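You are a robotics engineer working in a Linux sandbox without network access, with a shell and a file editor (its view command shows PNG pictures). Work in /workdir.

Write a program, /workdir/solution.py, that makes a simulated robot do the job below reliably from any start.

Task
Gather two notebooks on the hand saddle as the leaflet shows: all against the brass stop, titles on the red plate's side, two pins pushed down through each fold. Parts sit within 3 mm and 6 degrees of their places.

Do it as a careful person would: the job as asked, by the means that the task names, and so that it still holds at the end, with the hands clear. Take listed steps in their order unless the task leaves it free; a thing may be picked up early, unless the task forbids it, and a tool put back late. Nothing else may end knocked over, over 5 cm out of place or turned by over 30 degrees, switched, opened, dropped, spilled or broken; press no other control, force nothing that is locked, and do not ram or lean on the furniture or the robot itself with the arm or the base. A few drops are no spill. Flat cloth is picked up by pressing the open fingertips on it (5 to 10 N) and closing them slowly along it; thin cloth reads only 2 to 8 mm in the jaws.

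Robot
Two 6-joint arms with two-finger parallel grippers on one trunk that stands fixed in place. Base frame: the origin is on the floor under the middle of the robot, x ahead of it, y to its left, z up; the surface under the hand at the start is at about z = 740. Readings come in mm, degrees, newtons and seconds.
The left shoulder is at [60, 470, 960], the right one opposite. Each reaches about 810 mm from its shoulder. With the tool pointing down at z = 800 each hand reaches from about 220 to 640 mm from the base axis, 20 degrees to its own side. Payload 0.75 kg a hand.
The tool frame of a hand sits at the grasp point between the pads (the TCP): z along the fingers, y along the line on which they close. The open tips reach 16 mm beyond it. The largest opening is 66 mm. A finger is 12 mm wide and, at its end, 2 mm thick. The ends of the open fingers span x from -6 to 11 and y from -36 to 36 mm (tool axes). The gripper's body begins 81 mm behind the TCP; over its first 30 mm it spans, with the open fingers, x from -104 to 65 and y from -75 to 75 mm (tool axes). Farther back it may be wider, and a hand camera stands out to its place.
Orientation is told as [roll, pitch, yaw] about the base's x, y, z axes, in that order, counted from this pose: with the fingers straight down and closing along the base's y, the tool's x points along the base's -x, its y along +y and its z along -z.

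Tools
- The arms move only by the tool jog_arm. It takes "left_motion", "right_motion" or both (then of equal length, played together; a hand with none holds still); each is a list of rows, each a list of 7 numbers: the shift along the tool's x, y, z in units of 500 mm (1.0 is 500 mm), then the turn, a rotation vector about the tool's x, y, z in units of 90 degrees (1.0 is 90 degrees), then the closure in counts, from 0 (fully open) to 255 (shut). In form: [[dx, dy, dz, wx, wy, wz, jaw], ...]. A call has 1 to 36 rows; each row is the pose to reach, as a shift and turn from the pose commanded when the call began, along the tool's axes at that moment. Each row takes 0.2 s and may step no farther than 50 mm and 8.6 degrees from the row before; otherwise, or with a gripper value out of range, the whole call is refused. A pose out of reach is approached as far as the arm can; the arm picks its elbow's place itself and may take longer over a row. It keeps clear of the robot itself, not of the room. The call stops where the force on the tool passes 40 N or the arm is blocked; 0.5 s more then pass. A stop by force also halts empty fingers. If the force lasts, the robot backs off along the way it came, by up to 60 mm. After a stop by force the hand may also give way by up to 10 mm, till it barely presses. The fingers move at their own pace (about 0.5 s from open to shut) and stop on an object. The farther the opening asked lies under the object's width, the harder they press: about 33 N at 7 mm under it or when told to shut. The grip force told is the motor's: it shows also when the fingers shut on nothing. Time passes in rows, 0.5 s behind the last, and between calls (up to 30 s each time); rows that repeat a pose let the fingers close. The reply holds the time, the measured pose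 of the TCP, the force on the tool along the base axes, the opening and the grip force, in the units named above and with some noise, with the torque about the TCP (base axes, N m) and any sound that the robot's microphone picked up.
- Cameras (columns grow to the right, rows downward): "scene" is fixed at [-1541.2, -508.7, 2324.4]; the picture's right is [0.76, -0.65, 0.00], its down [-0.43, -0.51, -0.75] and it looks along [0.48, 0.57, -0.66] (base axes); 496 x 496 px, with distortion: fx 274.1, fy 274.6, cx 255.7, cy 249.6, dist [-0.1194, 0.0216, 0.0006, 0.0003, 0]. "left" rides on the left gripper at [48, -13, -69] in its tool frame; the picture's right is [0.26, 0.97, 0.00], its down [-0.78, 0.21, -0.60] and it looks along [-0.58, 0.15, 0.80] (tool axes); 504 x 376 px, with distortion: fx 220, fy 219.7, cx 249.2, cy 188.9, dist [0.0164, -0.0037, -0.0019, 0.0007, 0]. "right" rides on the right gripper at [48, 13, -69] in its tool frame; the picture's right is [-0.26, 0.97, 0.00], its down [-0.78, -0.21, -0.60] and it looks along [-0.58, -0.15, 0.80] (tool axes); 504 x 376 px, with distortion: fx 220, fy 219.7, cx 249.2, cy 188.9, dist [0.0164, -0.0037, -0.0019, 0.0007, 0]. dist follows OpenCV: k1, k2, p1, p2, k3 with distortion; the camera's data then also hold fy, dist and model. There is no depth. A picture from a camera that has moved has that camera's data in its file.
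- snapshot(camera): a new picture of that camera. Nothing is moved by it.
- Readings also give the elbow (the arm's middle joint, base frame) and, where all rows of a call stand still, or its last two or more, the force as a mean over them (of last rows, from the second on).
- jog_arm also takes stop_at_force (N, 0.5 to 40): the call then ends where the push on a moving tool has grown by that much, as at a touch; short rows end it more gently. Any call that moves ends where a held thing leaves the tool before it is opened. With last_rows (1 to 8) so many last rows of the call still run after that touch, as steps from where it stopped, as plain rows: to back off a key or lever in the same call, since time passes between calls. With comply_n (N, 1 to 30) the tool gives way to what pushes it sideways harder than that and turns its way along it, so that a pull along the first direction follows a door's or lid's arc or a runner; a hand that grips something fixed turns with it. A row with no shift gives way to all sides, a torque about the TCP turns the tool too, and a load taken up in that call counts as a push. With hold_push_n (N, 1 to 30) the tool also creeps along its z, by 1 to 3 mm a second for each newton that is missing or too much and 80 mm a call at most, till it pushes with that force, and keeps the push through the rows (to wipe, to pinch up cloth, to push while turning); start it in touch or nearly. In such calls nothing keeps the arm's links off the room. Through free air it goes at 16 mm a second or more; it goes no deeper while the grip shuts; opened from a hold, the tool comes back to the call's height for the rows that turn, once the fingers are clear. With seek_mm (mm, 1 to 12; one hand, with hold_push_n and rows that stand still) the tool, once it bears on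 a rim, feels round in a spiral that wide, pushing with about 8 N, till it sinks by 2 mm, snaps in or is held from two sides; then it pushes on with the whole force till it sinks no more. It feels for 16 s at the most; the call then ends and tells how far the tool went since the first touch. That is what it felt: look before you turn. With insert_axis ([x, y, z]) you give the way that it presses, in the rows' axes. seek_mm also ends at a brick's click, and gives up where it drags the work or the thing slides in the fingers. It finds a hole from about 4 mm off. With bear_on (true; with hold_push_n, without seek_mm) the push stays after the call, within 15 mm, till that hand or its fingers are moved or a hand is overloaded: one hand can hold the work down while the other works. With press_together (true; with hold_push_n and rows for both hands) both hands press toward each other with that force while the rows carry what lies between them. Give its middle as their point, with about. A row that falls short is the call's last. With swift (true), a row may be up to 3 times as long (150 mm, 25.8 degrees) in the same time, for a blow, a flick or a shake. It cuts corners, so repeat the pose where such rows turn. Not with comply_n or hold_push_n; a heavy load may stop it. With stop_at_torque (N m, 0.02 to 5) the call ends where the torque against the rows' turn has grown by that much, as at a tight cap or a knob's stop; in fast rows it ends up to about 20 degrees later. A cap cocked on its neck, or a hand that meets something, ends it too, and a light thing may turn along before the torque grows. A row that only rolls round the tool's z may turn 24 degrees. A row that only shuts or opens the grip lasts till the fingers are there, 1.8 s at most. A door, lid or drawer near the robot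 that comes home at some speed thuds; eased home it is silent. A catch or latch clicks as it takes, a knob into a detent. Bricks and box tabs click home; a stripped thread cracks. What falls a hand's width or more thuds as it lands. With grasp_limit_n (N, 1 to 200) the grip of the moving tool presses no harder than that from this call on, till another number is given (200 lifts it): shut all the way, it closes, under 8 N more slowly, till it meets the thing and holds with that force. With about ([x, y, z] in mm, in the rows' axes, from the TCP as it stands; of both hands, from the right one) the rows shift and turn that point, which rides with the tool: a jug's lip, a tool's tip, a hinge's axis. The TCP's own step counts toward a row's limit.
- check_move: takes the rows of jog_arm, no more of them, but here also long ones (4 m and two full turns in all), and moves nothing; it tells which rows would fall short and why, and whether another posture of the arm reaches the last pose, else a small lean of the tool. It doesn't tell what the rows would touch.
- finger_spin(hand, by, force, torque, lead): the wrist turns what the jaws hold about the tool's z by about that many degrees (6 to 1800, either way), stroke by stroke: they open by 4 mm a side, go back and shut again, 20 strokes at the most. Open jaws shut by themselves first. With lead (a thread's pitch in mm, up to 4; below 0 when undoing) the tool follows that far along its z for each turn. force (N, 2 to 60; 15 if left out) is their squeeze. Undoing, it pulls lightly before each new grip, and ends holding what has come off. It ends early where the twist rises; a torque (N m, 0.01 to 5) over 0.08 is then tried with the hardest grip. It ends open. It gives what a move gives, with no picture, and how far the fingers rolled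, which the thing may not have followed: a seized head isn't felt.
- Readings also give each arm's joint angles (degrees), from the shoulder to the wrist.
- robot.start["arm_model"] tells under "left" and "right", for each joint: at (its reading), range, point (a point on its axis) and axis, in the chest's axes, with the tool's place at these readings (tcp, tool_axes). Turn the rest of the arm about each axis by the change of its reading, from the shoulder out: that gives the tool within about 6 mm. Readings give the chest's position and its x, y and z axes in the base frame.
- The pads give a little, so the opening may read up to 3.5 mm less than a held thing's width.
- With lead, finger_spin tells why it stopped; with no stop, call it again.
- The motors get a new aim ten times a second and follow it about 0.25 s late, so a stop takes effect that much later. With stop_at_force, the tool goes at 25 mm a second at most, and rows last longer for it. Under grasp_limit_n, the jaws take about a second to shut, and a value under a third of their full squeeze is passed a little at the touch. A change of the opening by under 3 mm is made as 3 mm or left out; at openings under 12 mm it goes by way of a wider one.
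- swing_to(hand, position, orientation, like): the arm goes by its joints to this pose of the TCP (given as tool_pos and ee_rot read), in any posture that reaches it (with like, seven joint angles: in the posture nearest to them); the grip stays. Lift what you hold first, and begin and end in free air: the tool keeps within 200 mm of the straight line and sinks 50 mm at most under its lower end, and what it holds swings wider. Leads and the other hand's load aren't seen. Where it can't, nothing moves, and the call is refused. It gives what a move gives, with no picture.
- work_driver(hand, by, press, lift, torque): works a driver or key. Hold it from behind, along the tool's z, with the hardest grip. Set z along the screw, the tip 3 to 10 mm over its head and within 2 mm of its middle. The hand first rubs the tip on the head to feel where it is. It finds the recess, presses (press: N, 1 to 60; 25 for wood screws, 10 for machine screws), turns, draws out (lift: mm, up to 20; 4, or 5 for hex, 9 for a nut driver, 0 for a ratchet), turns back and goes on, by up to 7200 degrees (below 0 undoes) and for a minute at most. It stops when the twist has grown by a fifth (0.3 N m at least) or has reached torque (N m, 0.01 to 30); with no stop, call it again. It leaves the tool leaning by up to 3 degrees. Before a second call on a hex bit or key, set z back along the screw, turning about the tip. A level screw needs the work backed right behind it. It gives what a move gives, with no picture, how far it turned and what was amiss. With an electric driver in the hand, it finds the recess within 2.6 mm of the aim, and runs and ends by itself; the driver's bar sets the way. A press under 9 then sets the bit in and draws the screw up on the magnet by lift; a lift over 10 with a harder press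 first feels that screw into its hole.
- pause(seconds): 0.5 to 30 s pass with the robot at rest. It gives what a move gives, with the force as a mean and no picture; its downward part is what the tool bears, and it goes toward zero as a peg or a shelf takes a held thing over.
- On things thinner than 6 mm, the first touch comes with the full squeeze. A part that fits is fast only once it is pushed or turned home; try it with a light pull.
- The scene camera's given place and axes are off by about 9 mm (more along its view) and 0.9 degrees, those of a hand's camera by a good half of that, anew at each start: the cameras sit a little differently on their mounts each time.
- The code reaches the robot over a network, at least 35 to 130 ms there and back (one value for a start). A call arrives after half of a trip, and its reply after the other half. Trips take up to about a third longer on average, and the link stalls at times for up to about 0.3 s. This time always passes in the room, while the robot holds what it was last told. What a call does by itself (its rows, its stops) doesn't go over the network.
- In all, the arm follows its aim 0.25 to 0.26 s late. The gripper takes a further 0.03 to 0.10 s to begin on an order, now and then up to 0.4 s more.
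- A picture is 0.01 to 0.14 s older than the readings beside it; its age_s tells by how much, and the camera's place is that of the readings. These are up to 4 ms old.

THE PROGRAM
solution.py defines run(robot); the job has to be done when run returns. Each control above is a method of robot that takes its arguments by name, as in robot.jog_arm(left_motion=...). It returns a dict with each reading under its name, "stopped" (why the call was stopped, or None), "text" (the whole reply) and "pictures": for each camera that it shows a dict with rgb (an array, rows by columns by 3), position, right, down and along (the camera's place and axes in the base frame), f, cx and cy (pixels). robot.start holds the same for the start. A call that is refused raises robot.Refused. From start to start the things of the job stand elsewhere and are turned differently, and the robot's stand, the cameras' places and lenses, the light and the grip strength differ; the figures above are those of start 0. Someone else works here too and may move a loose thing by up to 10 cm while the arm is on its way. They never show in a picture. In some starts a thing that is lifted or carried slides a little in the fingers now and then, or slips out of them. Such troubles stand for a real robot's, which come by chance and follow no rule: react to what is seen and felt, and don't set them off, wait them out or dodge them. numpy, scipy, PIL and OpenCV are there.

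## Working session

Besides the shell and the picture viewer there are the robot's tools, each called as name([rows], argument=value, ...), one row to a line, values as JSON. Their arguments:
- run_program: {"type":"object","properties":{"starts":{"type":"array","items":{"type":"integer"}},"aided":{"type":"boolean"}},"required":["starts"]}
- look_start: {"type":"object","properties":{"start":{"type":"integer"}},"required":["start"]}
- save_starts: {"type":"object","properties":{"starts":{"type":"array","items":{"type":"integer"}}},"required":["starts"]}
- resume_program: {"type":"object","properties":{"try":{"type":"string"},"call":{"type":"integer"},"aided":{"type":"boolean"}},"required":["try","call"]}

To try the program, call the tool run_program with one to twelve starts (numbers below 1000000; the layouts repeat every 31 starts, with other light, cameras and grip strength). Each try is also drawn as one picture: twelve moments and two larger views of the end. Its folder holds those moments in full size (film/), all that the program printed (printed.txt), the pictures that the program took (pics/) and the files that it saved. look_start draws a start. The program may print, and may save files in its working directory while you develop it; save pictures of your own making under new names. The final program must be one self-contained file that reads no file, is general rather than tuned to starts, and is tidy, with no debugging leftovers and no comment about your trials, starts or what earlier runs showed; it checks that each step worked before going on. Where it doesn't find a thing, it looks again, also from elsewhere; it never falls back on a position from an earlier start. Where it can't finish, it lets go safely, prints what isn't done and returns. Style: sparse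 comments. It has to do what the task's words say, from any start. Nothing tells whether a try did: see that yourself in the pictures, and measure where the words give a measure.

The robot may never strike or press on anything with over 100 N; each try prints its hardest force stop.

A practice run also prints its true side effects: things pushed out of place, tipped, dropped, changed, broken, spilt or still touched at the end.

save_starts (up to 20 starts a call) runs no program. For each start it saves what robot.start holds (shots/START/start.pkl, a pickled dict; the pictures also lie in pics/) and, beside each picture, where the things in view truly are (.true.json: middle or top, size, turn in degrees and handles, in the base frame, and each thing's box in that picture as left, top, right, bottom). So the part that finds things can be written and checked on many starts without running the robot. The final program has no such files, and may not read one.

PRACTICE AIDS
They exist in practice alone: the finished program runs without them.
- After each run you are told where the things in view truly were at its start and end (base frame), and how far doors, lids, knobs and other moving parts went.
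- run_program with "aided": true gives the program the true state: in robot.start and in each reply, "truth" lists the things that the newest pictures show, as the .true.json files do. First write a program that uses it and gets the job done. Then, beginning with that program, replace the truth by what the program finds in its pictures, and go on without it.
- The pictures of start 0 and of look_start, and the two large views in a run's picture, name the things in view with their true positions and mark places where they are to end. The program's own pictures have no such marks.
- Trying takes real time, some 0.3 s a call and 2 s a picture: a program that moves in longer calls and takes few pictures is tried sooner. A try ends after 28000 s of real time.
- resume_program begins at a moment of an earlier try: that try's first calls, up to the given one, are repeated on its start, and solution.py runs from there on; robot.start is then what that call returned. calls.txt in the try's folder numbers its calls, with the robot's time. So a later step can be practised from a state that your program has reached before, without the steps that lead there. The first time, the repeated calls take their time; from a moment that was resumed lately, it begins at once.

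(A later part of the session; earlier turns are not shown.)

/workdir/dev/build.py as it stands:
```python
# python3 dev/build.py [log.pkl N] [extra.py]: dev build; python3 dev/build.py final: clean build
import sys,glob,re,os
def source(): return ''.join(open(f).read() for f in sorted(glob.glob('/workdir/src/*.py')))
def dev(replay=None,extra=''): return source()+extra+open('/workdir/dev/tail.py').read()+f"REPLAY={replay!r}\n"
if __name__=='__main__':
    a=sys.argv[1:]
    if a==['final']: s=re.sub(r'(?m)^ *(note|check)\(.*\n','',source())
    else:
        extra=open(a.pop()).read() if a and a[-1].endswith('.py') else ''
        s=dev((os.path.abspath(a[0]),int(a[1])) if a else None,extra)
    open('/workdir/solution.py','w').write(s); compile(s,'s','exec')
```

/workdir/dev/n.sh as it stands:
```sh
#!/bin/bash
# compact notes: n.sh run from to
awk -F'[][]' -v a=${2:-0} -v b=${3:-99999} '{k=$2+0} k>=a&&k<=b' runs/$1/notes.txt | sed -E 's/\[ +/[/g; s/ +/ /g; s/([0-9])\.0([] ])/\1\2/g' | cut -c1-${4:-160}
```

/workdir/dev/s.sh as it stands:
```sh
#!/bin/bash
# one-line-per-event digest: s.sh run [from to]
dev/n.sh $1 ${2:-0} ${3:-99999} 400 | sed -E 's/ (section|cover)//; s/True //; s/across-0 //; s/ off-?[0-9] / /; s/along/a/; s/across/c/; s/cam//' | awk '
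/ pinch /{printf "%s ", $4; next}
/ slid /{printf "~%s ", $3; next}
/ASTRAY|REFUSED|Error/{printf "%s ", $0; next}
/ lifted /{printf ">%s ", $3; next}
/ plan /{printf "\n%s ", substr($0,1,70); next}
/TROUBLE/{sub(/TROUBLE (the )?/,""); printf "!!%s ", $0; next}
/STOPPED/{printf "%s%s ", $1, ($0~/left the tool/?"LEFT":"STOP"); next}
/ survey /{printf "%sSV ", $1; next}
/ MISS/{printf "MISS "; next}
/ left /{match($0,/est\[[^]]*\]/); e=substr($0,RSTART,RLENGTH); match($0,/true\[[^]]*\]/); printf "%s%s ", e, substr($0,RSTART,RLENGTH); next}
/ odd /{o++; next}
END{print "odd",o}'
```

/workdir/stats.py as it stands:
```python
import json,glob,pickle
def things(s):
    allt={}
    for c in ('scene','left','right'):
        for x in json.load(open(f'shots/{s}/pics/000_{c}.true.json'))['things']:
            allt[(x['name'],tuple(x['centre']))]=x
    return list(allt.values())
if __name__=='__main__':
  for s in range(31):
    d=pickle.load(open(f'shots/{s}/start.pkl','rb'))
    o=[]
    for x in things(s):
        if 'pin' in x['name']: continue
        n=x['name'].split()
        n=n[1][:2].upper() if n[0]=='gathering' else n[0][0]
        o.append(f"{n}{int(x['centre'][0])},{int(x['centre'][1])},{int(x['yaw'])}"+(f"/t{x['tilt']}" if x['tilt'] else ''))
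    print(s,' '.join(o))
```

```bash
cd /workdir; cat src/e_job.py
```

```text
# ---------------------------------------------------------------- the job

LAYERS = (("white", "white"), ("yellow", "yellow"), ("blue", "blue"), ("teal", "purple"))
STOCK = ([("board", "wood"), ("saddle", "steel")] + [("section", colour) for pair in LAYERS[:3] for colour in pair]
         + [("cover", colour) for colour in LAYERS[3]] + [("pin", "red")] * 4)
SEAT_HEIGHTS = (41.0, 45.0, 49.0, 53.0)
FOLD_CENTRE = STOP_HALF + FOLD_LENGTH / 2
HOLES = [half * (FOLD_CENTRE + out) for out in (-FOLD_HOLE, FOLD_HOLE) for half in (1, -1)]
HOLE_Z, PIN_SEAT_Z = SEAT_HEIGHTS[-1] + FOLD_HEIGHT, 157.0
FOLD_GRIP, SPINE = 4, 4.1
PLATE = grid((-146, -48), (-56, -40), (12.6, 14))
SURE, LIKELY = 1.15, 0.9

# Doubts about a pose: three turns, then three shifts.
LOOSE = {"board": (0.03, 0.03, 3, 10, 10, 0.1), "saddle": (0.05, 0.05, 2, 4, 4, 0.1), "pin": (2, 2, 0, 3, 3, 1),
         "section": (3, 2, 2, 3, 3, 2), "cover": (3, 2, 2, 3, 3, 2)}
FOLD_SLIDE, PIN_SLIDE = (1.2, 1.2, 0.3, 1, 0.1, 0.4), (0.7, 0.7, 0, 0.2, 0.2, 0.3)


def outlooks(hand, variant):
    g, (dx, dy, yaw) = SIDE[hand], ((0, 0, 0), (-30, -45, -35), (15, 40, 30))[variant % 3]
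    return [within_reach(hand, pointing((x + dx, (y + dy) * g, z), (turned + yaw) * g, lean), 585)
            for x, y, z, turned, lean in ((330, 300, 1090, 5, -10), (480, 330, 1080, 5, -15),
                                          (400, 330, 1080, -70, -10), (370, 90, 1050, -10, 0))]


def parking(hand):
    return pointing((300, 430 * SIDE[hand], 1080), -72 * SIDE[hand], -10)


class Job:
    def __init__(self, robot):
        self.robot, self.scene = robot, Scene(STOCK)
        self.arms = {hand: Arm(robot, self.scene, hand) for hand in HANDS}
        self.board, self.saddle, *self.parts = self.scene.things
        self.stacks, self.pins, self.holes = {-1: [], 1: []}, [], list(HOLES)
        self.rounds, self.levels, self.pin_lean = 0, dict.fromkeys(HANDS, 0.0), None

    @property
    def done(self):
        return self.stacks[-1] + self.stacks[1] + self.pins

    def loose(self, colour=None):
        busy = self.done + [arm.held for arm in self.arms.values()]
        return [t for t in self.parts if t not in busy and colour in (None, t.colour)]

    def on_saddle(self, thing):
        return inv(self.scene.frame(self.saddle)) @ self.scene.frame(thing)

    def other(self, arm):
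        return self.arms[HANDS[arm.hand == "left"]]

    def look(self, arm, thing=None, spread=None):
        expect(arm.holds or not arm.held, f"the {arm.held} slipped out")
        view = arm.snap()
        self.scene.observe(view, [thing])
        note(*odd(self, thing))
        if thing:
            self.scene.track(view, thing, spread)
        return view

    def park(self, arm):
        if np.linalg.norm(arm.tool[:3, 3] - parking(arm.hand)[:3, 3]) > 60:
            arm.travel(parking(arm.hand), 1.2)

    def take_over(self, hand):
        self.park(self.other(self.arms[hand]))
        return self.arms[hand]

    # ------------------------------------------------------------ finding

    def look_round(self):
        scene, views = self.scene, []
        for arm in (arm for arm in self.arms.values() if not arm.held):
            own = []
            if arm.opening < OPEN - 2:
                arm.grip(OPEN)
            for m in outlooks(arm.hand, self.rounds):
                arm.swing(m)
                own.append(arm.snap())
            arm.swing(parking(arm.hand))
            if arm.hand not in scene.mounts:
                scene.mounts[arm.hand] = fit_mount(own, arm.nominal_mount)
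                for view in own:
                    view.mask_fingers(scene.mounts[arm.hand])
            views += own
        self.rounds += 1
        return views

    def assign(self, things, found):
        """Gives the best of the found poses to the things that were nearest to them."""
        found = [item for item in distinct(found, 18 if things[0].kind == "pin" else 38) if item[0] > LIKELY][:len(things)]
        ways = np.array([np.linalg.norm(t.local[:3, 3] - m[:3, 3]) ** 0.5 for t in things for _, m in found])
        for thing in things:
            thing.score = 0.0
        for i, j in zip(*linear_sum_assignment(ways.reshape(len(things), -1))):
            thing, (things[i].score, m) = things[i], found[j]
            agreement = m[:3, 0] @ thing.local[:3, 0]
            thing.facing *= abs(agreement) > 0.7
            self.scene.put(thing, m @ turn(2, 180 * (agreement < 0)), LOOSE[thing.kind])

    def locate(self, views):
        """Finds the saddle and all loose things anew."""
        scene, doubt = self.scene, self.scene.cov.copy()
        for view in views:
            scene.observe(view, scene.things[1:])
        for view in views:
            scene.aim(view)
        scene.cov, centre = doubt, self.board.local[:2, 3]
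        tops = ("steel", *(stack[-1].colour for stack in self.stacks.values() if stack))
        self.assign([self.saddle], search(views, "saddle", tops, centre, 1))
        saddle, bare = scene.frame(self.saddle), [scene.masked(view, self.done) for view in views]
        for kind, colour in dict.fromkeys((t.kind, t.colour) for t in self.loose()):
            things = self.loose(colour)
            found = search(bare, kind, colour, centre, len(things), BOARD_Z + PIN_LENGTH * (kind == "pin"))
            for place in self.next_places(colour):
                m = saddle @ place
                found.append(refine(views, template(kind, colour), (*m[:2, 3], heading(m)), m[2, 3], 5, True))
            self.assign(things, found)
        self.sort_pins(bare)
        for view in views:
            scene.observe(view, [t for t in self.parts if not t.score])
        for thing in [t for t in self.loose() if t.kind == "cover"] + ([] if self.done else [self.saddle]):
            for view in views:
                scene.aim(view)
                scene.judge_facing(view, thing)
            if thing.facing < 0:
                scene.turn_round(thing)

    def sort_pins(self, views):
        """Tells the pins that stand in their blocks from those that have strayed, and looks for these."""
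        scene, pins = self.scene, self.loose("red")
        for pin in pins:
            pin.stray = pin.score < LIKELY + 0.1
            pin.block = pin.block if pin.stray else pin.local
        strays = [pin for pin in pins if pin.stray]
        if strays and self.pin_lean is not None:
            views = [scene.masked(view, [pin for pin in pins if not pin.stray]) for view in views]
            for view in views:
                view.blank([apply(inv(view.camera) @ scene.frame(self.saddle), PLATE)], 3)
            self.assign(strays, stray_heads(views, self.board.local[:2, 3], len(strays)))

    def next_places(self, colour):
        """Where on the saddle a fold of this colour may have landed."""
        return [shift(half * (FOLD_CENTRE + gap), 0, SEAT_HEIGHTS[len(stack)]) for half, stack in self.stacks.items()
                for gap in (3, 25, 50) if len(stack) < len(LAYERS) and LAYERS[len(stack)][half > 0] == colour]

    def survey(self):
        """Looks over the board, and from further places while anything is in doubt."""
        scene, views, first = self.scene, [], not self.rounds
        wanted = [self.saddle] + ([] if any(arm.held for arm in self.arms.values()) else self.loose())
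        for _ in range(3):
            views += self.look_round()
            now = dict(scene.readings)
            if first:
                scene.reset()
                scene.put(self.board, find_board(scene, views), LOOSE["board"])
            self.locate(views)
            scene.readings.update(now)
            note("survey", [round(t.facing, 1) for t in scene.things if t.kind in ("saddle", "cover")], [round(t.score, 1) for t in scene.things[1:]])
            if all(t.score > SURE and (t.facing > 0.8 or t.kind in ("section", "pin")) for t in wanted):
                break
        if not self.saddle.score:
            raise Impasse("the saddle is not to be seen")

    def confirm_saddle(self, arm):
        """Judges by the last picture or, where a load hid the saddle in it, by one of the parked hand."""
        things = [self.saddle] + [stack[-1] for stack in self.stacks.values() if stack and stack[-1].tracked]
        if sum(t.samples for t in things) < 30:
            self.look(self.other(arm))
        samples = sum(t.samples for t in things)
        note("saddle", samples, round(sum(t.samples * t.support for t in things) / max(samples, 1), 2))
        expect(samples < 30 or sum(t.samples * t.support for t in things) > 0.5 * samples, "the saddle is not where it was")

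    # ------------------------------------------------------------ folds

    def seat(self, fold, half):
        """The fold's place in the saddle's frame; a section may face either way."""
        turned = fold.kind == "section" and self.on_saddle(fold)[0, 0] < 0
        return shift(half * FOLD_CENTRE, 0, SEAT_HEIGHTS[len(self.stacks[half])]) @ turn(2, 180 * turned)

    def gap(self, fold, half):
        return half * self.on_saddle(fold)[0, 3] - FOLD_CENTRE

    def goals(self, fold, half):
        """Poses to let go at, with their costs: also farther out on the saddle, and rolled about the ridge."""
        ridge = self.scene.frame(self.saddle) @ shift(*self.seat(fold, half)[:3, 3]) @ shift(z=FOLD_HEIGHT)
        return [(extra + (roll / 8) ** 2, ridge @ shift(half * gap) @ turn(0, roll) @ turn(2, flip) @ shift(z=-FOLD_HEIGHT))
                for gap, extra in ((3, 0), (24, 1.5), (42, 2.5)) for roll in range(-24, 25, 6)
                for flip in ((0,) if fold.kind == "cover" else (0, 180))]

    def sight(self, arm, fold, spread=(1, 1, 1, 2, 2, 1)):
        view = self.look(arm, fold, spread)
        check("pick", self, fold)
        expect(fold.support > 0.6, f"the {fold} is not where it was")
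        if fold.kind == "cover":
            self.scene.judge_facing(view, fold)
            note("facing", round(fold.facing, 1))
            expect(fold.facing > 0, f"the {fold} faces the other way")

    def approach(self, arm, fold, grasp):
        """Brings the open fingers down on both sides of the ridge."""
        arm.open_to(FOLD_OPENING)
        arm.travel(raised(self.scene.frame(fold) @ grasp, 65))
        for height in (24, 0):
            self.sight(arm, fold)
            expect(arm.go(raised(self.scene.frame(fold) @ grasp, height), 0.4), f"the way to the {fold} is blocked")

    def pinch(self, arm, fold, grasp):
        """Closes lightly on the very spine, as the slanted leaves squeeze out of a grip. The opening tells the depth."""
        for attempt in range(12):
            self.sight(arm, fold, (0.5, 0.5, 0.5, 1, 1, 0.3))
            spine, level = self.scene.frame(fold) @ grasp, self.levels[arm.hand]
            arm.trim(raised(spine, level), tolerance=(1.5, 1.5, 0.5))
            arm.grip(0, FOLD_GRIP)
            height = (apply(arm.tool, TIP) - apply(spine, TIP))[2]
            depth = max((arm.opening - SPINE) / (2 * SLOPE), -3)
            note("pinch", round(level, 1), f"{height:.1f}:{arm.opening}")
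            if SPINE - 0.55 - 0.05 * attempt < arm.opening < SPINE + 0.5 + 0.04 * attempt:
                return
            self.levels[arm.hand] = np.clip(level + 0.6 * (height + depth - level), -6, 6)
            arm.grip(16)
        raise Trouble(f"the fingers find no hold on the {fold}")

    def lift(self, arm, fold, grasp):
        """Takes a fold up; its spine swivels to lie flat between the fingers."""
        for _ in range(5):
            self.pinch(arm, fold, grasp)
            closed = arm.tool
            arm.go(raised(closed, 8), 0.1)
            note("lifted", arm.opening)
            if arm.holds and arm.opening > SPINE - 1:
                point = (apply(grasp, TIP)[0], 0, FOLD_HEIGHT - PINCH_DEPTH)
                self.take(arm, fold, closed, point, (3, 2, 2, 1.5, 0.5, 1.5))
                swivel = Rotation.from_rotvec(0.8 * np.cross((0, 1, 0), fold.local[1, :3]) * np.sign(fold.local[1, 1]))
                fold.local = fold.local @ shift(*point) @ pose(swivel.as_matrix()) @ inv(shift(*point))
                return
            if arm.holds:
                arm.go(closed, 0.1, free=False)
            arm.grip(16)
        raise Trouble(f"the {fold} does not stay in the fingers")

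    def take(self, arm, thing, tool, point, spread):
        """Notes that the fingers, at this pose, have centred a point of the thing between them."""
        thing.origin = self.scene.frame(thing)
        local = inv(tool) @ thing.origin
        local[1, 3] -= apply(local, point)[1]
        self.scene.put(thing, local, spread, arm.hand)
        arm.held = thing

    def release(self, arm, place, parent=None):
        thing, arm.held = arm.held, None
        self.scene.put(thing, place, np.zeros(6), parent)
        arm.grip(PIN_OPENING if thing.kind == "pin" else FOLD_OPENING)

    def watch_fold(self, arm, fold):
        self.look(arm, fold, FOLD_SLIDE)
        check("held", self, fold)
        expect(fold.support > 0.5, f"the {fold} has shifted in the fingers")

    def hang(self, arm, fold, half, plan):
        scene, saddle, top = self.scene, self.scene.frame(self.saddle), self.seat(fold, half)[2, 3] + FOLD_HEIGHT
        planned = inv(saddle) @ plan.goal
        wide = abs(planned[0, 3]) - FOLD_CENTRE
        slant = (inv(saddle) @ plan.tool)[:3, :3]

        def tool(gap, height):
            rot = slant @ fold.local[:3, :3]
            rot = Rotation.from_rotvec(np.cross(rot[:, 0], planned[:3, 0])).as_matrix() @ rot
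            ridge = pose(rot, (half * (FOLD_CENTRE + gap), 0, top))
            return scene.frame(self.saddle) @ ridge @ shift(z=height - FOLD_HEIGHT) @ inv(fold.local)

        arm.travel(tool(max(wide, 22), 108), 1.1)
        self.watch_fold(arm, fold)
        self.confirm_saddle(arm)
        arm.go(tool(max(wide, 14), 62), 0.5)
        self.watch_fold(arm, fold)
        for gap, height in ((5, 22), (-1, 14), (-1.5, 1)) if wide < 10 else ((wide, 22), (wide, 1)):
            if arm.holds and height < 22:
                self.look(arm, fold, FOLD_SLIDE)
                check("held", self, fold)
            if arm.holds:
                arm.go(tool(gap, height), 0.2, free=False)
        self.release(arm, shift(half * np.clip(self.gap(fold, half), 0.5, 60)) @ self.seat(fold, half), self.saddle)
        self.leave(arm, fold, half)

    def leave(self, arm, fold, half):
        """Rises from a fold on the saddle and looks where it has come to rest."""
        self.scene.loosen(self.saddle, (0, 0, 0.2, 1.2, 0.5, 0))
        for lower in self.stacks[half]:
            lower.tracked = False
        above = raised(arm.tool, 50)
        inward = pose(pos=-half * 35 * self.scene.frame(self.saddle)[:3, 0]) @ above
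        arm.follow(line(arm.tool, above) + line(above, inward)[1:], 0.6)
        self.look(arm, fold, (0.5, 0.15, 0.3, 2.5, 0.3, 0.15))
        check("left", self, fold)
        expect(fold.support > 0.55, f"the {fold} did not settle on the saddle")

    def slide(self, fold, half):
        """Draws a fold that hangs on the saddle up to the stop."""
        scene, seat = self.scene, self.seat(fold, half)
        plan = plan_carry(scene, fold, scene.frame(fold), [(0, scene.frame(self.saddle) @ seat)], DRAGS)
        note("slide plan", fold, plan.hand, round(plan.cost, 1), describe(plan.grasp))
        expect(plan.hand, f"the {fold} cannot be reached")
        arm = self.take_over(plan.hand)
        self.approach(arm, fold, plan.grasp)
        self.pinch(arm, fold, plan.grasp)
        above, gap = raised(arm.tool, 4), self.gap(fold, half)
        goal = pose(pos=-half * (gap + 2) * scene.frame(self.saddle)[:3, 0]) @ above
        arm.follow(line(arm.tool, above) + line(above, goal)[1:], 0.12, free=False)
        note("slid", arm.opening)
        arm.grip(FOLD_OPENING)
        scene.put(fold, shift(half * 0.5) @ seat, (0, 0, 0, gap / 3, 0, 0), self.saddle)
        self.leave(arm, fold, half)

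    def set_down(self, arm, place):
        thing = arm.held
        arm.travel(raised(place @ inv(thing.local), 30), 1.1)
        self.look(arm, thing, FOLD_SLIDE)
        arm.go(raised(place @ inv(thing.local), -1), 0.2, free=False)
        self.release(arm, place)
        arm.go(raised(arm.tool, 60), 0.6)
        self.look(arm, thing, (1, 1, 3, 4, 4, 1))
        check("set", self, thing)

    def route(self, fold, half):
        """The best plan for a fold, and whether it leads straight to the saddle or to a better place on the board."""
        goals = self.goals(fold, half)
        direct = plan_carry(self.scene, fold, self.scene.frame(fold), goals)
        relay = plan_relay(self.scene, fold, goals) if direct.cost > 5 else direct
        return (direct, True) if direct.cost <= relay.cost + 3 else (relay, False)

    def carry(self, fold, half):
        plan, direct = self.route(fold, half)
        note("plan", fold, half, plan.hand, round(plan.cost, 1), direct, describe(plan.grasp), plan.hand and untwist(inv(self.scene.frame(self.saddle)) @ plan.goal))
        expect(plan.hand, f"the {fold} cannot be reached")
        arm = self.take_over(plan.hand)
        self.approach(arm, fold, plan.grasp)
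        self.lift(arm, fold, plan.grasp)
        arm.go(raised(arm.tool, 40), 0.6)
        self.watch_fold(arm, fold)
        if direct:
            self.hang(arm, fold, half, plan)
        else:
            self.set_down(arm, plan.goal)

    def gather(self, fold, half):
        """Brings a fold nearer to its place; tells whether it is there."""
        expect(fold.score, f"the {fold} is not to be seen standing")
        off, gap = untwist(inv(self.seat(fold, half)) @ self.on_saddle(fold)), self.gap(fold, half)
        astride = np.abs(off[:3]).max() < 4 and np.abs(off[4:]).max() < 3.5 and -3 < gap < 70
        if astride and gap < 1.5 and fold.parent is self.saddle:
            return True
        (self.slide if astride else self.carry)(fold, half)

    # ------------------------------------------------------------ pins

    def inspect(self, pin):
        """Finds out from close by how a stray pin lies."""
        scene, head, views = self.scene, apply(self.scene.frame(pin), (0, 0, -PIN_HEAD / 2)), []
        arm = self.take_over(min(HANDS, key=lambda hand: np.linalg.norm(head - shoulder(hand))))
        arm.open_to(OPEN)
        for _ in range(2):
            taken = [unit(view.camera[:3, 3] - head) for view in views]
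            post = viewpoint(scene, arm.hand, head, lambda d: 6 * (1 - d[:, 2]) + sum(60 * np.maximum(d @ t - 0.75, 0) for t in taken),
                             150, scene.solids([pin]))
            expect(post is not None, "a fallen pin cannot be looked at")
            arm.travel(post)
            views.append(self.look(arm))
        for view in views:
            scene.aim(view)
        before, results = scene.state(), []
        for top, m in pin_poses(views, head):
            scene.restore(before)
            scene.put(pin, m, (3, 3, 0, 1.5, 1.5, 1.5))
            for view in views:
                scene.fit(view, [pin])
                top += pin.support
            results.append((top, scene.state()))
        top, state = max(results, key=lambda result: result[0])
        scene.restore(state)
        note("inspect", [round(r[0], 1) for r in results], scene.frame(pin)[:3, 3], scene.frame(pin)[:3, 2] * 10)
        check("stray", self, pin)
        expect(top > 2.5, "a fallen pin is not to be made out")

    def pick_pin(self, arm, pin, take):
        scene = self.scene
        grasp = inv(pin_frame(scene, pin)) @ take

        def tool(height):
            return raised(pin_frame(scene, pin) @ grasp, height)

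        scene.put(pin, pin_frame(scene, pin), (3, 3, 0, 3, 3, 2 if pin.stray else 0.7))
        arm.open_to(PIN_OPENING)
        arm.travel(tool(60))
        for height, spread in ((28, 1), (0, 1), (None, 0.5)):
            self.look(arm, pin, (spread, spread, 0, spread, spread, spread if pin.stray else 0.1))
            check("pick", self, pin)
            expect(pin.support > 0.55, "a pin is not where it was")
            if height is not None:
                expect(arm.go(tool(height), 0.4), "the way to a pin is blocked")
        arm.trim(tool(-1.5 * pin.stray), tolerance=(0.8, 0.8, 1 if pin.stray else 2))
        arm.grip(0, 200)
        note("grip", arm.opening)
        expect(8 < arm.opening < 27, "the fingers missed a pin")
        self.take(arm, pin, arm.tool, (0, 0, -PIN_GRIP_DEPTH), (3, 3, 0, 1, 1, 1))
        arm.go(raised(arm.tool, 40), 0.2)
        self.look(arm, pin, PIN_SLIDE)
        check("held", self, pin)

    def insert(self, arm, x, push):
        scene, pin, helper = self.scene, arm.held, self.other(arm)

        def hole():
            return apply(scene.frame(self.saddle), (x, 0, HOLE_Z))

        def tool(height):
            """Holds the pin upright with its tip this far along the way that it will sink."""
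            held, way = push @ pin.local, arm.sink_axes(hole())[2]
            upright = Rotation.from_rotvec(np.cross(held[:3, 2], (0, 0, 1))).as_matrix() @ held[:3, :3]
            arc = max(height + 2, 0) * way * (1, 1, 0) / way[2]
            return pose(upright, hole() + arc + (0, 0, PIN_LENGTH + height)) @ inv(pin.local)

        def point():
            return apply(pin.local, (0, 0, -PIN_LENGTH))

        def watch(tag):
            """The tip's offset from the hole, in the saddle's axes."""
            self.look(arm, pin, PIN_SLIDE)
            if post is not None:
                self.look(helper, pin, np.multiply(PIN_SLIDE, 0.5))
            note(tag, pin.shaft_seen, "tip", apply(self.on_saddle(pin), (0, 0, -PIN_LENGTH)) - (x, 0, HOLE_Z), arm.force[2])
            return apply(self.on_saddle(pin), (0, 0, -PIN_LENGTH)) - (x, 0, HOLE_Z)

        arm.travel(tool(30))
        self.look(arm, pin, np.multiply(PIN_SLIDE, 2))
        self.confirm_saddle(arm)
        own = unit(((push @ scene.mounts[arm.hand])[:3, 3] - hole()) * (1, 1, 0))
        post = viewpoint(scene, helper.hand, hole() + (0, 0, 12), lambda d: (d @ own / 0.3) ** 2 + ((d[:, 2] - 0.35) / 0.25) ** 2,
                         160, arm_solids(arm.hand, tool(0)) + arm_solids(arm.hand, tool(-42)))
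        if post is not None:
            helper.open_to(OPEN)
            helper.travel(post)
            self.look(helper, pin, PIN_SLIDE)
        for attempt in range(7):
            expect(attempt < 6, "a pin does not find its hole")
            arm.go(tool(9), 0.2)
            for _ in range(8):
                height = watch("near")[2]
                miss = apply(tool(height), point()) - apply(arm.tool, point())
                if np.linalg.norm(miss) < 0.8 and 1.5 < height < 15:
                    break
                arm.trim(tool(8), point(), (0.55, 0.55, 5), 8, arm.sink_axes(hole()))
            arm.sink(apply(arm.tool, point())[2] - hole()[2] + 12)
            off = watch("sunk")
            if off[2] < -6 and abs(off[1]) < 2.9 and abs(off[0]) < 3.5:
                break
            note("MISS")
        for height in (-25, -47):
            arm.go(tool(height), 0.1, free=False)
        self.release(arm, shift(x, 0, PIN_SEAT_Z), self.saddle)
        arm.go(raised(arm.tool, 35), 0.4)
        self.look(arm, pin, (1, 1, 0, 0.7, 0.7, 1.5))
        check("done", self, pin)
        arm.go(raised(arm.tool, 30), 0.6)
        expect(pin.support > 0.55 and np.linalg.norm(pin.local[:3, 3] - (x, 0, PIN_SEAT_Z)) < 4, "a pin is not down in its hole")
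        return pin

    def fasten(self):
        """Sets a pin into the first open hole; a stray pin goes first, into the hole that suits it."""
        scene = self.scene
        seats = {x: scene.frame(self.saddle) @ shift(x, 0, PIN_SEAT_Z) for x in self.holes}
        arm = next((arm for arm in self.arms.values() if arm.held), None)
        if arm:
            push = best_pin_grasp(scene, arm.hand, arm.held, seats[self.holes[0]], self.pin_lean, 50, 12)[1]
            expect(push is not None, "a hole cannot be reached")
        else:
            pins = [t for t in self.loose("red") if t.score]
            expect(pins, "no pin is to be seen")
            strays = [t for t in pins if t.stray][:1]
            for pin in strays:
                self.inspect(pin)
                for x, seat in seats.items():
                    if np.linalg.norm(scene.frame(pin)[:3, 3] - seat[:3, 3]) < 3:
                        return self.pinned(pin, x)
            plans = {x: plan_pin(scene, strays or pins, seats[x]) for x in (self.holes if strays else self.holes[:1])}
            self.holes.sort(key=lambda x: plans[x][0] if x in plans else np.inf)
            cost, hand, pin, lean, take, push = plans[self.holes[0]]
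            note("pin plan", self.holes[0], hand, round(cost, 1), hand and describe(inv(scene.frame(self.saddle)) @ push))
            expect(hand, "a pin or its hole cannot be reached")
            arm, self.pin_lean = self.take_over(hand), lean
            self.pick_pin(arm, pin, take)
        return self.pinned(self.insert(arm, self.holes[0], push), self.holes[0])

    def pinned(self, pin, x):
        self.scene.put(pin, shift(x, 0, PIN_SEAT_Z), (1, 1, 0, 0.5, 0.5, 0.5), self.saddle)
        self.pins.append(pin)
        self.holes = [other for other in HOLES if other in self.holes and other != x]
        return True

    # ------------------------------------------------------------ the whole

    def free_hands(self, keep=()):
        """Puts back what the hands still hold, but for the kinds to keep, and parks them."""
        for arm in sorted(self.arms.values(), key=lambda arm: bool(arm.held)):
            if arm.held and not arm.holds:
                self.release(arm, self.scene.frame(arm.held))
            elif arm.held and arm.held.kind not in keep:
                self.set_down(arm, arm.held.origin)
            elif not arm.held and arm.opening < PIN_OPENING - 2:
                arm.grip(PIN_OPENING)
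            self.park(arm)
        for thing in self.loose():
            if thing.parent:
                self.scene.put(thing, self.scene.frame(thing), LOOSE[thing.kind])

    def persist(self, step, *arguments):
        """Repeats a step till it is done; after a mishap everything is looked for again."""
        mishaps = []
        for _ in range(12):
            try:
                if mishaps and mishaps[-1]:
                    self.free_hands(keep=("pin",))
                    self.survey()
                    mishaps.append(None)
                if step(*arguments):
                    return
            except (Trouble, self.robot.Refused) as trouble:
                note("TROUBLE", trouble)
                mishaps.append(trouble)
        raise Impasse(next((trouble for trouble in mishaps[::-1] if trouble), "a fold does not come up to the stop"))

    def effort(self, folds, half):
        plans = [self.route(fold, side) for fold, side in zip(folds, (half, -half))]
        return sum(plan.cost + 3 * (not direct) for plan, direct in plans)

    def work(self):
        self.arms["right"].swing(parking("right"))
        self.survey()
        left_half = 1 if self.scene.frame(self.saddle)[1, 0] > 0 else -1
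        for layer, colours in enumerate(LAYERS):
            for half in (left_half, -left_half)[::1 if layer % 2 else -1]:
                folds = sorted(self.loose(colours[half > 0]), key=lambda t: -t.local[1, 3] * half * left_half)
                if len(folds) == 2 and self.effort(folds, half) > 15:
                    folds = min(folds, folds[::-1], key=lambda order: self.effort(order, half))
                self.persist(self.gather, folds[0], half)
                self.stacks[half].append(folds[0])
        while self.holes:
            self.persist(self.fasten)


def run(robot):
    job = Job(robot)
    try:
        job.work()
    except (Trouble, Impasse, robot.Refused) as reason:
        print(f"Not done, as {reason}. Still to place:", ", ".join(str(t) for t in job.parts if t not in job.done))
    for _ in range(3):
        try:
            return job.free_hands()
        except (Trouble, robot.Refused) as reason:
            print(f"The hands are not clear yet, as {reason}.")
```

```bash
cd /workdir; for s in 3 4 6 10; do echo "== $s"; dev/s.sh 034_start$s | head -12 | cut -c1-420; done
```

```text
== 3
[19]SV 
[19] plan white 1 right 8.3 a20 c-12 -1 [0 0 0 77 0 41] 0.3:4.0 >3.0 0.5:4.6 1.1:4.0 >3.6 [43]LEFT !![43] right arm was stopped on its way [64]SV [82]SV 
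[82] slide plan white right 0 a30 -1 2.9:1.7 0.8:4.0 ~3.6 est[74.8 0.1 84]true[75 0.6 84] 
[103] plan white -1 left 0 a-30 +1 [0 0 0 -77 0 41] 0.5:4.0 >4.0 [114]LEFT !![114] white slipped out [136]SV 
[136] plan white -1 left 0 a-30 +1 [0 0 0 -77 0 41] 0.1:4.3 >4.0 est[-74 0 84]true[-74 -0.6 84] 
[162] plan yellow -1 left 0.9 a-40 +1 [0 0 0 -77 0 45] 0.6:4.0 >4.0 est[-74.6 -0.4 88]true[-74 -0.6 88] 
[187] plan yellow 1 right 0 a-30 +1 [-0 0 180 77 -0 45] -0.1:4.6 0.8:4.0 >4.0 [204]LEFT !![204] right arm was stopped on its way [226]SV [244]SV [262]SV 
[262] plan yellow 1 right 0 a30 -1 [0 0 0 77 0 45] !![264] yellow is not where it was [284]SV [302]SV [320]SV 
[320] plan yellow 1 right 0 a30 -1 [0 0 0 77 -0 45] !![326] yellow is not where it was [346]SV [364]SV [382]SV 
[382] plan yellow 1 right 0 a30 -1 [0 0 0 77 -0 45] 1.8:1.7 0.3:2.6 -1.0:3.3 -0.9:3.3 -1.2:3.6 >2.6 -1.8:4.0 >0.7 -1.3:3.6 >3.0 -1.6:4.0 >3.0 -1.1:3.3 -1.0:3.3 -1.4:4.0 >3.0 !![456] yellow does not stay in the fingers [477]SV [495]SV 
[495] plan yellow 1 right 0 a30 -1 [0 0 0 77 0 45] -3.0:4.0 >3.0 -1.3:4.3 >3.3 !![510] yellow slipped out [531]SV 
[531] plan yellow 1 right 0 a30 -1 [0 0 0 77 0 45] !![533] yellow is not where it was [553]SV [571]SV 
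== 4
[19]SV 
[19] plan white 1 right 0.1 a-30 +1 [-0 0 180 77 0 41] 4.2:0.0 1.0:2.9 [44]LEFT 3.5:0.0 1.0:3.4 2.3:2.5 0.5:3.6 >3.6 [69]LEFT !![69] right arm was stopped on its way [90]SV [108]SV 
[108] plan white 1 None inf None !![108] white cannot be reached [126]SV 
[126] plan white 1 None inf None !![126] white cannot be reached [144]SV [162]SV 
[162] plan white 1 None inf None !![162] white cannot be reached [180]SV 
[180] plan white 1 None inf None !![180] white cannot be reached [198]SV 
[198] plan white 1 None inf None !![198] white cannot be reached [216]SV [234]SV 
[234] plan white 1 None inf None !![234] white cannot be reached [252]SV [270]SV 
[270] plan white 1 None inf None !![270] white cannot be reached [288]SV 
[288] plan white 1 right 0.5 a40 -1 [0 0 0 77 0 41] !![290] white is not where it was [310]SV [328]SV 
[328] plan white 1 None inf None !![328] white cannot be reached [346]SV 
[346] plan white 1 None inf None !![346] white cannot be reached [364]SV [382]SV 
== 6
[19]SV 
[19] plan white 1 right 0.7 a-45 +1 [0 0 180 77 0 41] -0.7:4.5 >4.5 est[73.9 0.1 83.9]true[74.7 -0.5 84] 
[44] plan white -1 left 5.5 a-30 +1 [18 -0 0 -77 26.6 45.2] !![49] white is not where it was [70]SV 
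[70] plan white -1 left 5.5 a-30 +1 [18 -0 0 -77 26.6 45.2] 0.9:3.9 >3.9 !![85] white has shifted in the fingers [86]LEFT !![86] left arm was stopped on its way [107]SV [125]SV 
[125] plan white -1 left 5.5 a30 -1 [0 -28.2 177.8 -77 26.6 45.2] !![127] white is not where it was [147]SV [165]SV 
[165] plan white -1 left 6 a25 -1 [-0 -28.2 177.8 -77 26.6 45.2] !![167] white is not where it was [187]SV 
[187] plan white -1 left 5.5 a30 -1 [0 -28.2 177.8 -77 26.6 45.2] !![189] white is not where it was [209]SV [227]SV 
[227] plan white -1 left 5.6 a30 -1 [0 -28.2 177.8 -77 26.6 45.2] !![229] white is not where it was [249]SV 
[249] plan white -1 left 5.6 a-30 +1 [18 0 0 -77 26.6 45.2] !![251] white is not where it was [271]SV [289]SV 
[289] plan white -1 left 6.1 a-35 +1 [18 -0 0 -77 26.6 45.2] !![291] white is not where it was [311]SV 
[311] plan white -1 left 5.6 a-30 +1 [18 -0 0 -77 26.6 45.2] !![313] white is not where it was [333]SV [351]SV 
[351] plan white -1 left 6.2 a-30 c-4 +1 [18 0 -0 -77 26.6 45.2] !![353] white is not where it was [373]SV 
== 10
[19]SV 
[19] plan white 1 right 8.4 a30 c-12 -1 [0 0 0 77 0 41] -0.4:4.6 -0.1:4.6 >4.1 [35]LEFT !![35] white slipped out [56]SV 
[56] plan white 1 right 3.3 a30 c-8 -1 [0 0 0 77 0 41] 4.1:0.0 4.5:0.0 1.5:3.0 [88]LEFT 3.5:0.0 -1.8:5.4 2.8:0.0 -0.3:4.6 >4.3 [109]LEFT !![109] white slipped out [130]SV [148]SV 
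[148] plan white 1 right 7.6 a35 c-12 -1 [0 0 0 77 -0 41] -0.3:4.3 >4.1 [163]LEFT !![163] right arm was stopped on its way [184]SV 
[184] plan white 1 None inf None !![184] white cannot be reached [202]SV [220]SV 
[220] plan white 1 None inf None !![220] white cannot be reached [238]SV 
[238] plan white 1 None inf None !![238] white cannot be reached [256]SV [274]SV 
[274] plan white 1 None inf None !![274] white cannot be reached [292]SV 
[292] plan white 1 None inf None !![292] white cannot be reached [310]SV [328]SV 
[328] plan white 1 None inf None !![328] white cannot be reached [346]SV 
[346] plan white 1 None inf None !![346] white cannot be reached [364]SV [382]SV 
[382] plan white 1 None inf None !![382] white cannot be reached [400]SV 
```

```bash
cd /workdir; ls runs/034_start3 | head; sed -n 36,46p runs/034_start3/calls.txt | cut -c1-260; sed -n 108,116p runs/034_start3/calls.txt | cut -c1-260; sed -n 198,206p runs/034_start3/calls.txt | cut -c1-260; cat dev/tail.py
```

```text
calls.txt
film
film.png
log.pkl
notes.txt
pics
printed.txt
solution.py
36 60.8 s jog_arm
37 62.2 s jog_arm
38 62.3 s snapshot
39 65.1 s jog_arm
40 67.0 s jog_arm
41 68.7 s jog_arm
42 68.8 s snapshot
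43 74.2 s jog_arm
44 75.6 s jog_arm
45 82.5 s jog_arm
46 84.3 s swing_to
108 194.3 s snapshot
109 196.1 s jog_arm
110 196.2 s snapshot
111 197.8 s jog_arm
112 201.8 s jog_arm
113 203.7 s jog_arm
114 205.9 s jog_arm
115 207.4 s jog_arm
116 213.9 s jog_arm
198 347.0 s jog_arm
199 348.4 s jog_arm
200 350.9 s jog_arm
201 352.8 s jog_arm
202 354.4 s jog_arm
203 354.5 s snapshot
204 363.1 s jog_arm
205 365.0 s jog_arm
206 369.9 s jog_arm

# ---- dev harness
import pickle, os, sys, traceback, time
np.set_printoptions(suppress=True,precision=1,linewidth=200,floatmode='fixed')
REC=None
np.set_printoptions(legacy='1.25')
def odd(job,thing):
    o=[f'{t.colour}{t.support:.2f}/{t.samples}' for t in job.scene.things if t is not thing and t.tracked and t.parent not in HANDS and t.samples>=20 and t.support<.45]
    return ['odd']+o if o else []
def note(*a):
    if not a: return
    if REC is None or REC.r is None: print(f"[{len(REC.log) if REC else ''}]",*a)
    elif len(REC.log)>=len(REC.old):
        with open('notes.txt','a') as f: print(f"[{len(REC.log)}]",*a,file=f)
def describe(g):
    if g is None: return ''
    z=-g[:3,2]; return f"along{np.degrees(np.arcsin(z[0])):.0f} across{np.degrees(np.arctan2(z[1],z[2])):.0f} off{apply(g,TIP)[0]:.0f} cam{np.sign(g[0,0]):+.0f}"
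def true_thing(thing,sc):
    c=apply(sc.frame(thing),(0,0,{'saddle':72,'pin':-30,'board':5}.get(thing.kind,43)))
    L=[x for x in REC.truth if x['name'].endswith(thing.kind) and (thing.kind in('saddle','board') or thing.colour in x['name'])]
    return min(L,key=lambda x:np.linalg.norm(x['centre']-c)) if L else None
def check(tag,job,thing):
    sc=job.scene; S=sc.frame(job.saddle); m=inv(S)@sc.frame(thing); k={'pin':-30}.get(thing.kind,43)
    o=f"{tag} {thing.colour} sup{thing.support:.2f}/{thing.samples} S{job.saddle.support:.2f}/{job.saddle.samples} est{apply(m,(0,0,k))} rpy{(Rotation.from_matrix(m[:3,:3]).as_euler('xyz',degrees=True)+90)%180-90}"
    t,s=true_thing(thing,sc),true_thing(job.saddle,sc)
    if t and s:
        yaw=s['yaw']+180*(np.cos(np.radians(s['yaw']-heading(S)))<0)
        o+=f" true{apply(inv(standing(*s['centre'][:2],yaw)),t['centre'])} y{(t['yaw']-yaw+90)%180-90:.0f} t{t['tilt']}"
    for h in HANDS:
        if job.arms[h].held: o+=f" F{job.arms[h].force} o{job.arms[h].opening}"
    note(o)
    if HOOK: HOOK(tag,job,thing)
HOOK=None
def verdict(T):
    S=[x for x in T if x['name'].endswith('saddle')]
    if not S: return 'no saddle'
    B=inv(standing(*S[0]['centre'][:2],S[0]['yaw'])); good=0; bad=[]
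    for x in T:
        c=apply(B,x['centre']); n=x['name']; dy=(x.get('yaw',0)-S[0]['yaw']+180)%360-180
        if n.endswith('register pin'): e=min(np.linalg.norm(c-(a,0,127)) for a in(-109,-39,39,109)); a=x['tilt']
        elif 'folded' in n:
            z=dict(white=84,yellow=88,blue=92).get(n.split()[0],96); xs=dict(teal=[-74],purple=[74]).get(n.split()[0],[-74,74])
            e=min(np.linalg.norm(c-(a,0,z)) for a in xs); a=max(x['tilt'],abs(dy if z==96 else (dy+90)%180-90))
        else: continue
        if e<2.4 and a<5: good+=1
        else: bad.append(f"{n.split()[0]}{c.round().astype(int)}a{a:.0f}")
    return f"GOOD {good} bad {' '.join(bad[:4])}"
def _pack(r):
    r=dict(r)
    if r.get('pictures'): r['pictures']={k:dict(v,rgb=cv2.imencode('.png',np.asarray(v['rgb']))[1]) for k,v in r['pictures'].items()}
    return r
def _unpack(r):
    r=dict(r)
    if r.get('pictures'): r['pictures']={k:dict(v,rgb=cv2.imdecode(v['rgb'],1)) for k,v in r['pictures'].items()}
    return r
class EndOfLog(BaseException): pass
class Recorder:
    def __init__(s,robot,old=None,n=None):
        s.r=robot; s.log=[]; s.old=old['log'][:n] if old else []; s.truth=[]
        s.start=_unpack(old['start']) if old else robot.start
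        s.Refused=robot.Refused if robot else type('Refused',(Exception,),{})
    def __getattr__(s,name):
        def call(**kw):
            def is_trim(n,kw):
                r=kw.get('left_motion') or kw.get('right_motion'); return n=='jog_arm' and len(r) in(2,4) and np.allclose(r[0],r[1])
            def key(n,kw):
                r=kw.get('left_motion') or kw.get('right_motion')
                return (n,kw.get('camera')) if not r else ('left_motion' in kw,is_trim(n,kw),r[0][6],'grasp_limit_n' in kw)
            k=len(s.log); j=k
            while j<len(s.old) and key(*s.old[j][:2])!=key(name,kw) and s.old[j][0]!='snapshot' and not(is_trim(name,kw)): j+=1
            if j<len(s.old) and key(*s.old[j][:2])==key(name,kw) or j==len(s.old): s.log+=s.old[k:j]; k=j
            if k<len(s.old) and name=='jog_arm' and key(*s.old[k][:2])!=key(name,kw):
                return [e[2] for e in s.log if e[0]!='snapshot' and not isinstance(e[2],str)][-1]
            if k<len(s.old):
                if s.old[k][0]!=name: print('DIVERGED at',k,s.old[k][0],name); raise EndOfLog
                s.log.append(s.old[k]); r=s.old[k][2]
                if isinstance(r,str): raise s.Refused(r)
                r=_unpack(r)
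            else:
                if s.r is None: raise EndOfLog
                try: r=getattr(s.r,name)(**kw)
                except s.Refused as e: s.log.append((name,kw,str(e))); note('REFUSED',name,e); raise
                s.log.append((name,kw,_pack(r)))
            if r.get('stopped'): note('STOPPED',r['stopped'])
            if r.get('truth') and name=='snapshot':
                t=r['truth']; s.truth=t['things'] if isinstance(t,dict) else t
            return r
        return call
_follow=Arm.follow
def _fo(self,*a,**k):
    if REC.old and len(REC.log)>=len(REC.old) and not getattr(self,'live',0):
        self.live=1; self.bias=np.zeros(6); self.command=self.q-self.friction(self.q)[0]
    return _follow(self,*a,**k)
Arm.follow=_fo
_run=run
def run(robot):
    global REC
    REC=Recorder(robot,*((pickle.load(open(REPLAY[0],'rb')),REPLAY[1]) if REPLAY else ()))
    t0=time.process_time()
    try: _run(REC)
    except EndOfLog: pass
    except Exception as e:
        note(traceback.format_exc()); print('EXC',len(REC.log),repr(e))
    finally:
        if robot and 'truth' in robot.start: REC.old=[]; REC.snapshot(camera='scene'); print(verdict(REC.truth))
        note('cpu',round(time.process_time()-t0))
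        if robot: pickle.dump(dict(start=_pack(REC.start),log=REC.log),open('log.pkl','wb'))
```

```bash
cd /workdir; cat dev/g8.py; cat dev/t5.py
```

```text
def leaf_grasp(end,leaf,theta,s0,d,cam):
    L=shift(end*70,0,84.5)@turn(0,20*leaf)@shift(z=-s0)
    R=turn(1,end*theta)@turn(2,0 if cam*end>0 else 180)@DOWN
    return L@shift(-end*d)@R@shift(*-np.array([8.1 if cam>0 else -1.7,0,16]))
def stress(self,arm,fold,p0,o):
    hand=arm.hand; F=self.scene.frame(fold)
    def see():
        arm.snap(); tt=true_thing(fold,self.scene); o.append(f"{apply(inv(arm.tool),tt['centre'])}t{tt['tilt']}".replace('  ',' ').replace('[ ','['))
    p1=raised(p0,30); tip=pose(F[:3,:3],apply(p1,TIP))
    def path(P,s): return lambda: arm.follow([arm.tool]+sum([line(a,b)[1:] for a,b in zip([arm.tool]+P,P)],[]),s)
    turns=[raised(tip@turn(*a)@inv(tip)@p1,15) for a in ((0,8),(0,-8),(1,-8),(2,12),(2,-12))]+[p1]
    side=[tip@shift(*a)@inv(tip)@p1 for a in ((0,12,0),(0,-12,0),(15,0,0),(-15,0,0))]+[p1]
    for k,stage in enumerate((path([raised(p0,45),p1],1.2),path([raised(p0,130),p1],.7),path(turns+side,.7),path([raised(p0,130),p1],1.5),path(turns+side,1.3))):
        ok=stage(); see()
        if not ok: o.append(f'X{k}'); return False
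    return True
def work(self):
    self.arms["right"].swing(parking("right")); self.survey(); scene=self.scene
    folds=[t for t in self.parts if t.kind in FOLDS and scene.frame(t)[2,2]>.997]
    def best(gs,op,pool=None,hands=HANDS):
        return max([(min(clearance(h,scene.frame(t)@g,op,ob,ob),30)-strain(h,(scene.frame(t)@g)[None])[0],k,h,t,g) for t in pool or folds for ob in [Obstacles(scene.solids([t]))] for h in hands for k,g in enumerate(gs)],key=lambda x:x[0])
    for theta,s0,d,cam,force in LEAF:
        c,k,h,fold,g=best([leaf_grasp(e,l,theta,s0,d,cam) for e in(1,-1) for l in(1,-1)],12,[t for t in folds if t.kind=='section'],['right'])
        if c<6: note('skip',c); continue
        arm=self.take_over(h); arm.open_to(12); G=lambda b=0:scene.frame(fold)@g@shift(z=-b)
        try:
            arm.travel(raised(G(50),20)); self.sight(arm,fold,(1,1,3,4,4,1)); arm.go(G(25),.4); self.sight(arm,fold); arm.go(G(),.2); self.sight(arm,fold); arm.trim(G(),tolerance=(1.2,1.2,2.5))
        except Trouble as e: note('T',e); arm.go(G(80),.5); continue
        arm.grip(0,force); p0=arm.tool; o=[arm.opening]; arm.go(raised(p0,15),.15)
        if stress(self,arm,fold,p0,o): arm.go(raised(p0,1),.2,free=False)
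        note('LEAF',h,fold,theta,s0,d,cam,force,'|',*o); arm.grip(12); arm.go(arm.tool@shift(z=-50),.4); arm.go(raised(arm.tool,20)); self.look(arm,fold,(1,1,3,4,4,1))
    raise EndOfLog
Job.work=work
LEAF=[(30,65,8,1,200),(40,55,10,1,200),(40,55,10,1,10),(45,55,10,-1,200),(25,75,7,1,200),(30,65,6,1,200),(25,65,5,1,200),(20,65,4,1,200),(35,45,6,1,200),(30,65,8,1,15)]
# feasibility of leaf pinches on true layouts
import sys,time; sys.path[:0]=['.','dev']
import build; exec(build.dev())
from stats import things as truth
OPENL=12.
def leaf_grasp(end,leaf,theta,s0,d,cam):
    # leaf frame: origin on the end edge, s0 under the ridge; z up the slope
    L=shift(end*70,0,84.5)@turn(0,20*leaf)@shift(z=-s0)
    R=turn(1,end*theta)@turn(2,0 if cam*end>0 else 180)@DOWN   # cam=+1: camera toward the fold
    corner=np.array([8.1 if cam>0 else -1.7,0,16])
    return L@shift(-end*d)@R@shift(*-corner)
def own_room(g,leaf):
    p=apply(g,finger_points(OPENL)); 
    other=hull(apply(shift(0,0,84.5)@turn(0,-20*leaf),grid((-70,70),(-.6,.6),(-90,1.5))))
    return Obstacles([(np.eye(4),other)]).distance(p)
rows=[];G=[]
for end,leaf,cam in grid((1,-1),(1,-1),(1,-1)):
  for theta in range(20,61,5):
    for s0 in (35,45,55,65,75):
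        g=leaf_grasp(end,leaf,theta,s0,8,cam)
        if own_room(g,leaf)>2.5: rows.append((end,leaf,cam,theta,s0)); G.append(g)
rows=np.array(rows);G=np.array(G)
print(sorted({tuple(r[2:].astype(int)) for r in rows}))
def cleara(hand,tool,ob):
    return min(ob.distance(np.r_[apply(tool,BODY),arm_points(hand,tool)]),ob.distance(apply(tool,finger_points(OPENL)))+2)
def load(s):
    sc=Scene(STOCK); th=list(truth(s))
    for t in sc.things:
        x=[x for x in th if x['name'].endswith(t.kind) and (t.kind in('board','saddle') or t.colour in x['name'])]
        if not x: continue
        x=x[0]; th.remove(x)
        t.local=standing(*x['centre'][:2],x['yaw'],812 if t.kind=='pin' else 752)
    return sc
if __name__=='__main__':
  for s in map(int,sys.argv[1:]) if sys.argv[1:] else range(31):
    sc=load(s); sad=sc.things[1]; S=sc.frame(sad); o=[]
    for layer,colours in enumerate(LAYERS):
        lh=1 if S[1,0]>0 else -1
        for half in (lh,-lh)[::1 if layer%2 else -1]:
            fold=max([t for t in sc.things if t.colour==colours[half>0] and t.parent is None],key=lambda t:sc.frame(t)[1,3]*half*lh)
            ob=Obstacles(sc.solids([fold])); F=sc.frame(fold); best=[-99,-99]
            for hand in HANDS:
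                for k in np.flatnonzero(np.isfinite(strain(hand,F@G))):
                    c=cleara(hand,F@G[k],ob); best[0]=max(best[0],c)
                    if c<=best[1]: continue
                    flip=0 if rows[k,0]==half else 180
                    if flip and fold.kind=='cover': continue
                    for gap in (25,45):
                        goal=S@shift(half*(74+gap),0,SEAT_HEIGHTS[layer])@turn(2,flip)@G[k]
                        if np.isfinite(strain(hand,goal[None])[0]): best[1]=max(best[1],min(c,cleara(hand,goal,ob)+4))
            o.append(f"{fold.colour[0]}{best[0]:.0f}/{best[1]:.0f}".replace('-99','x'))
            sc.put(fold,shift(half*74,0,SEAT_HEIGHTS[layer]),np.ones(6),sad)
    print(s,' '.join(o),flush=True)
```

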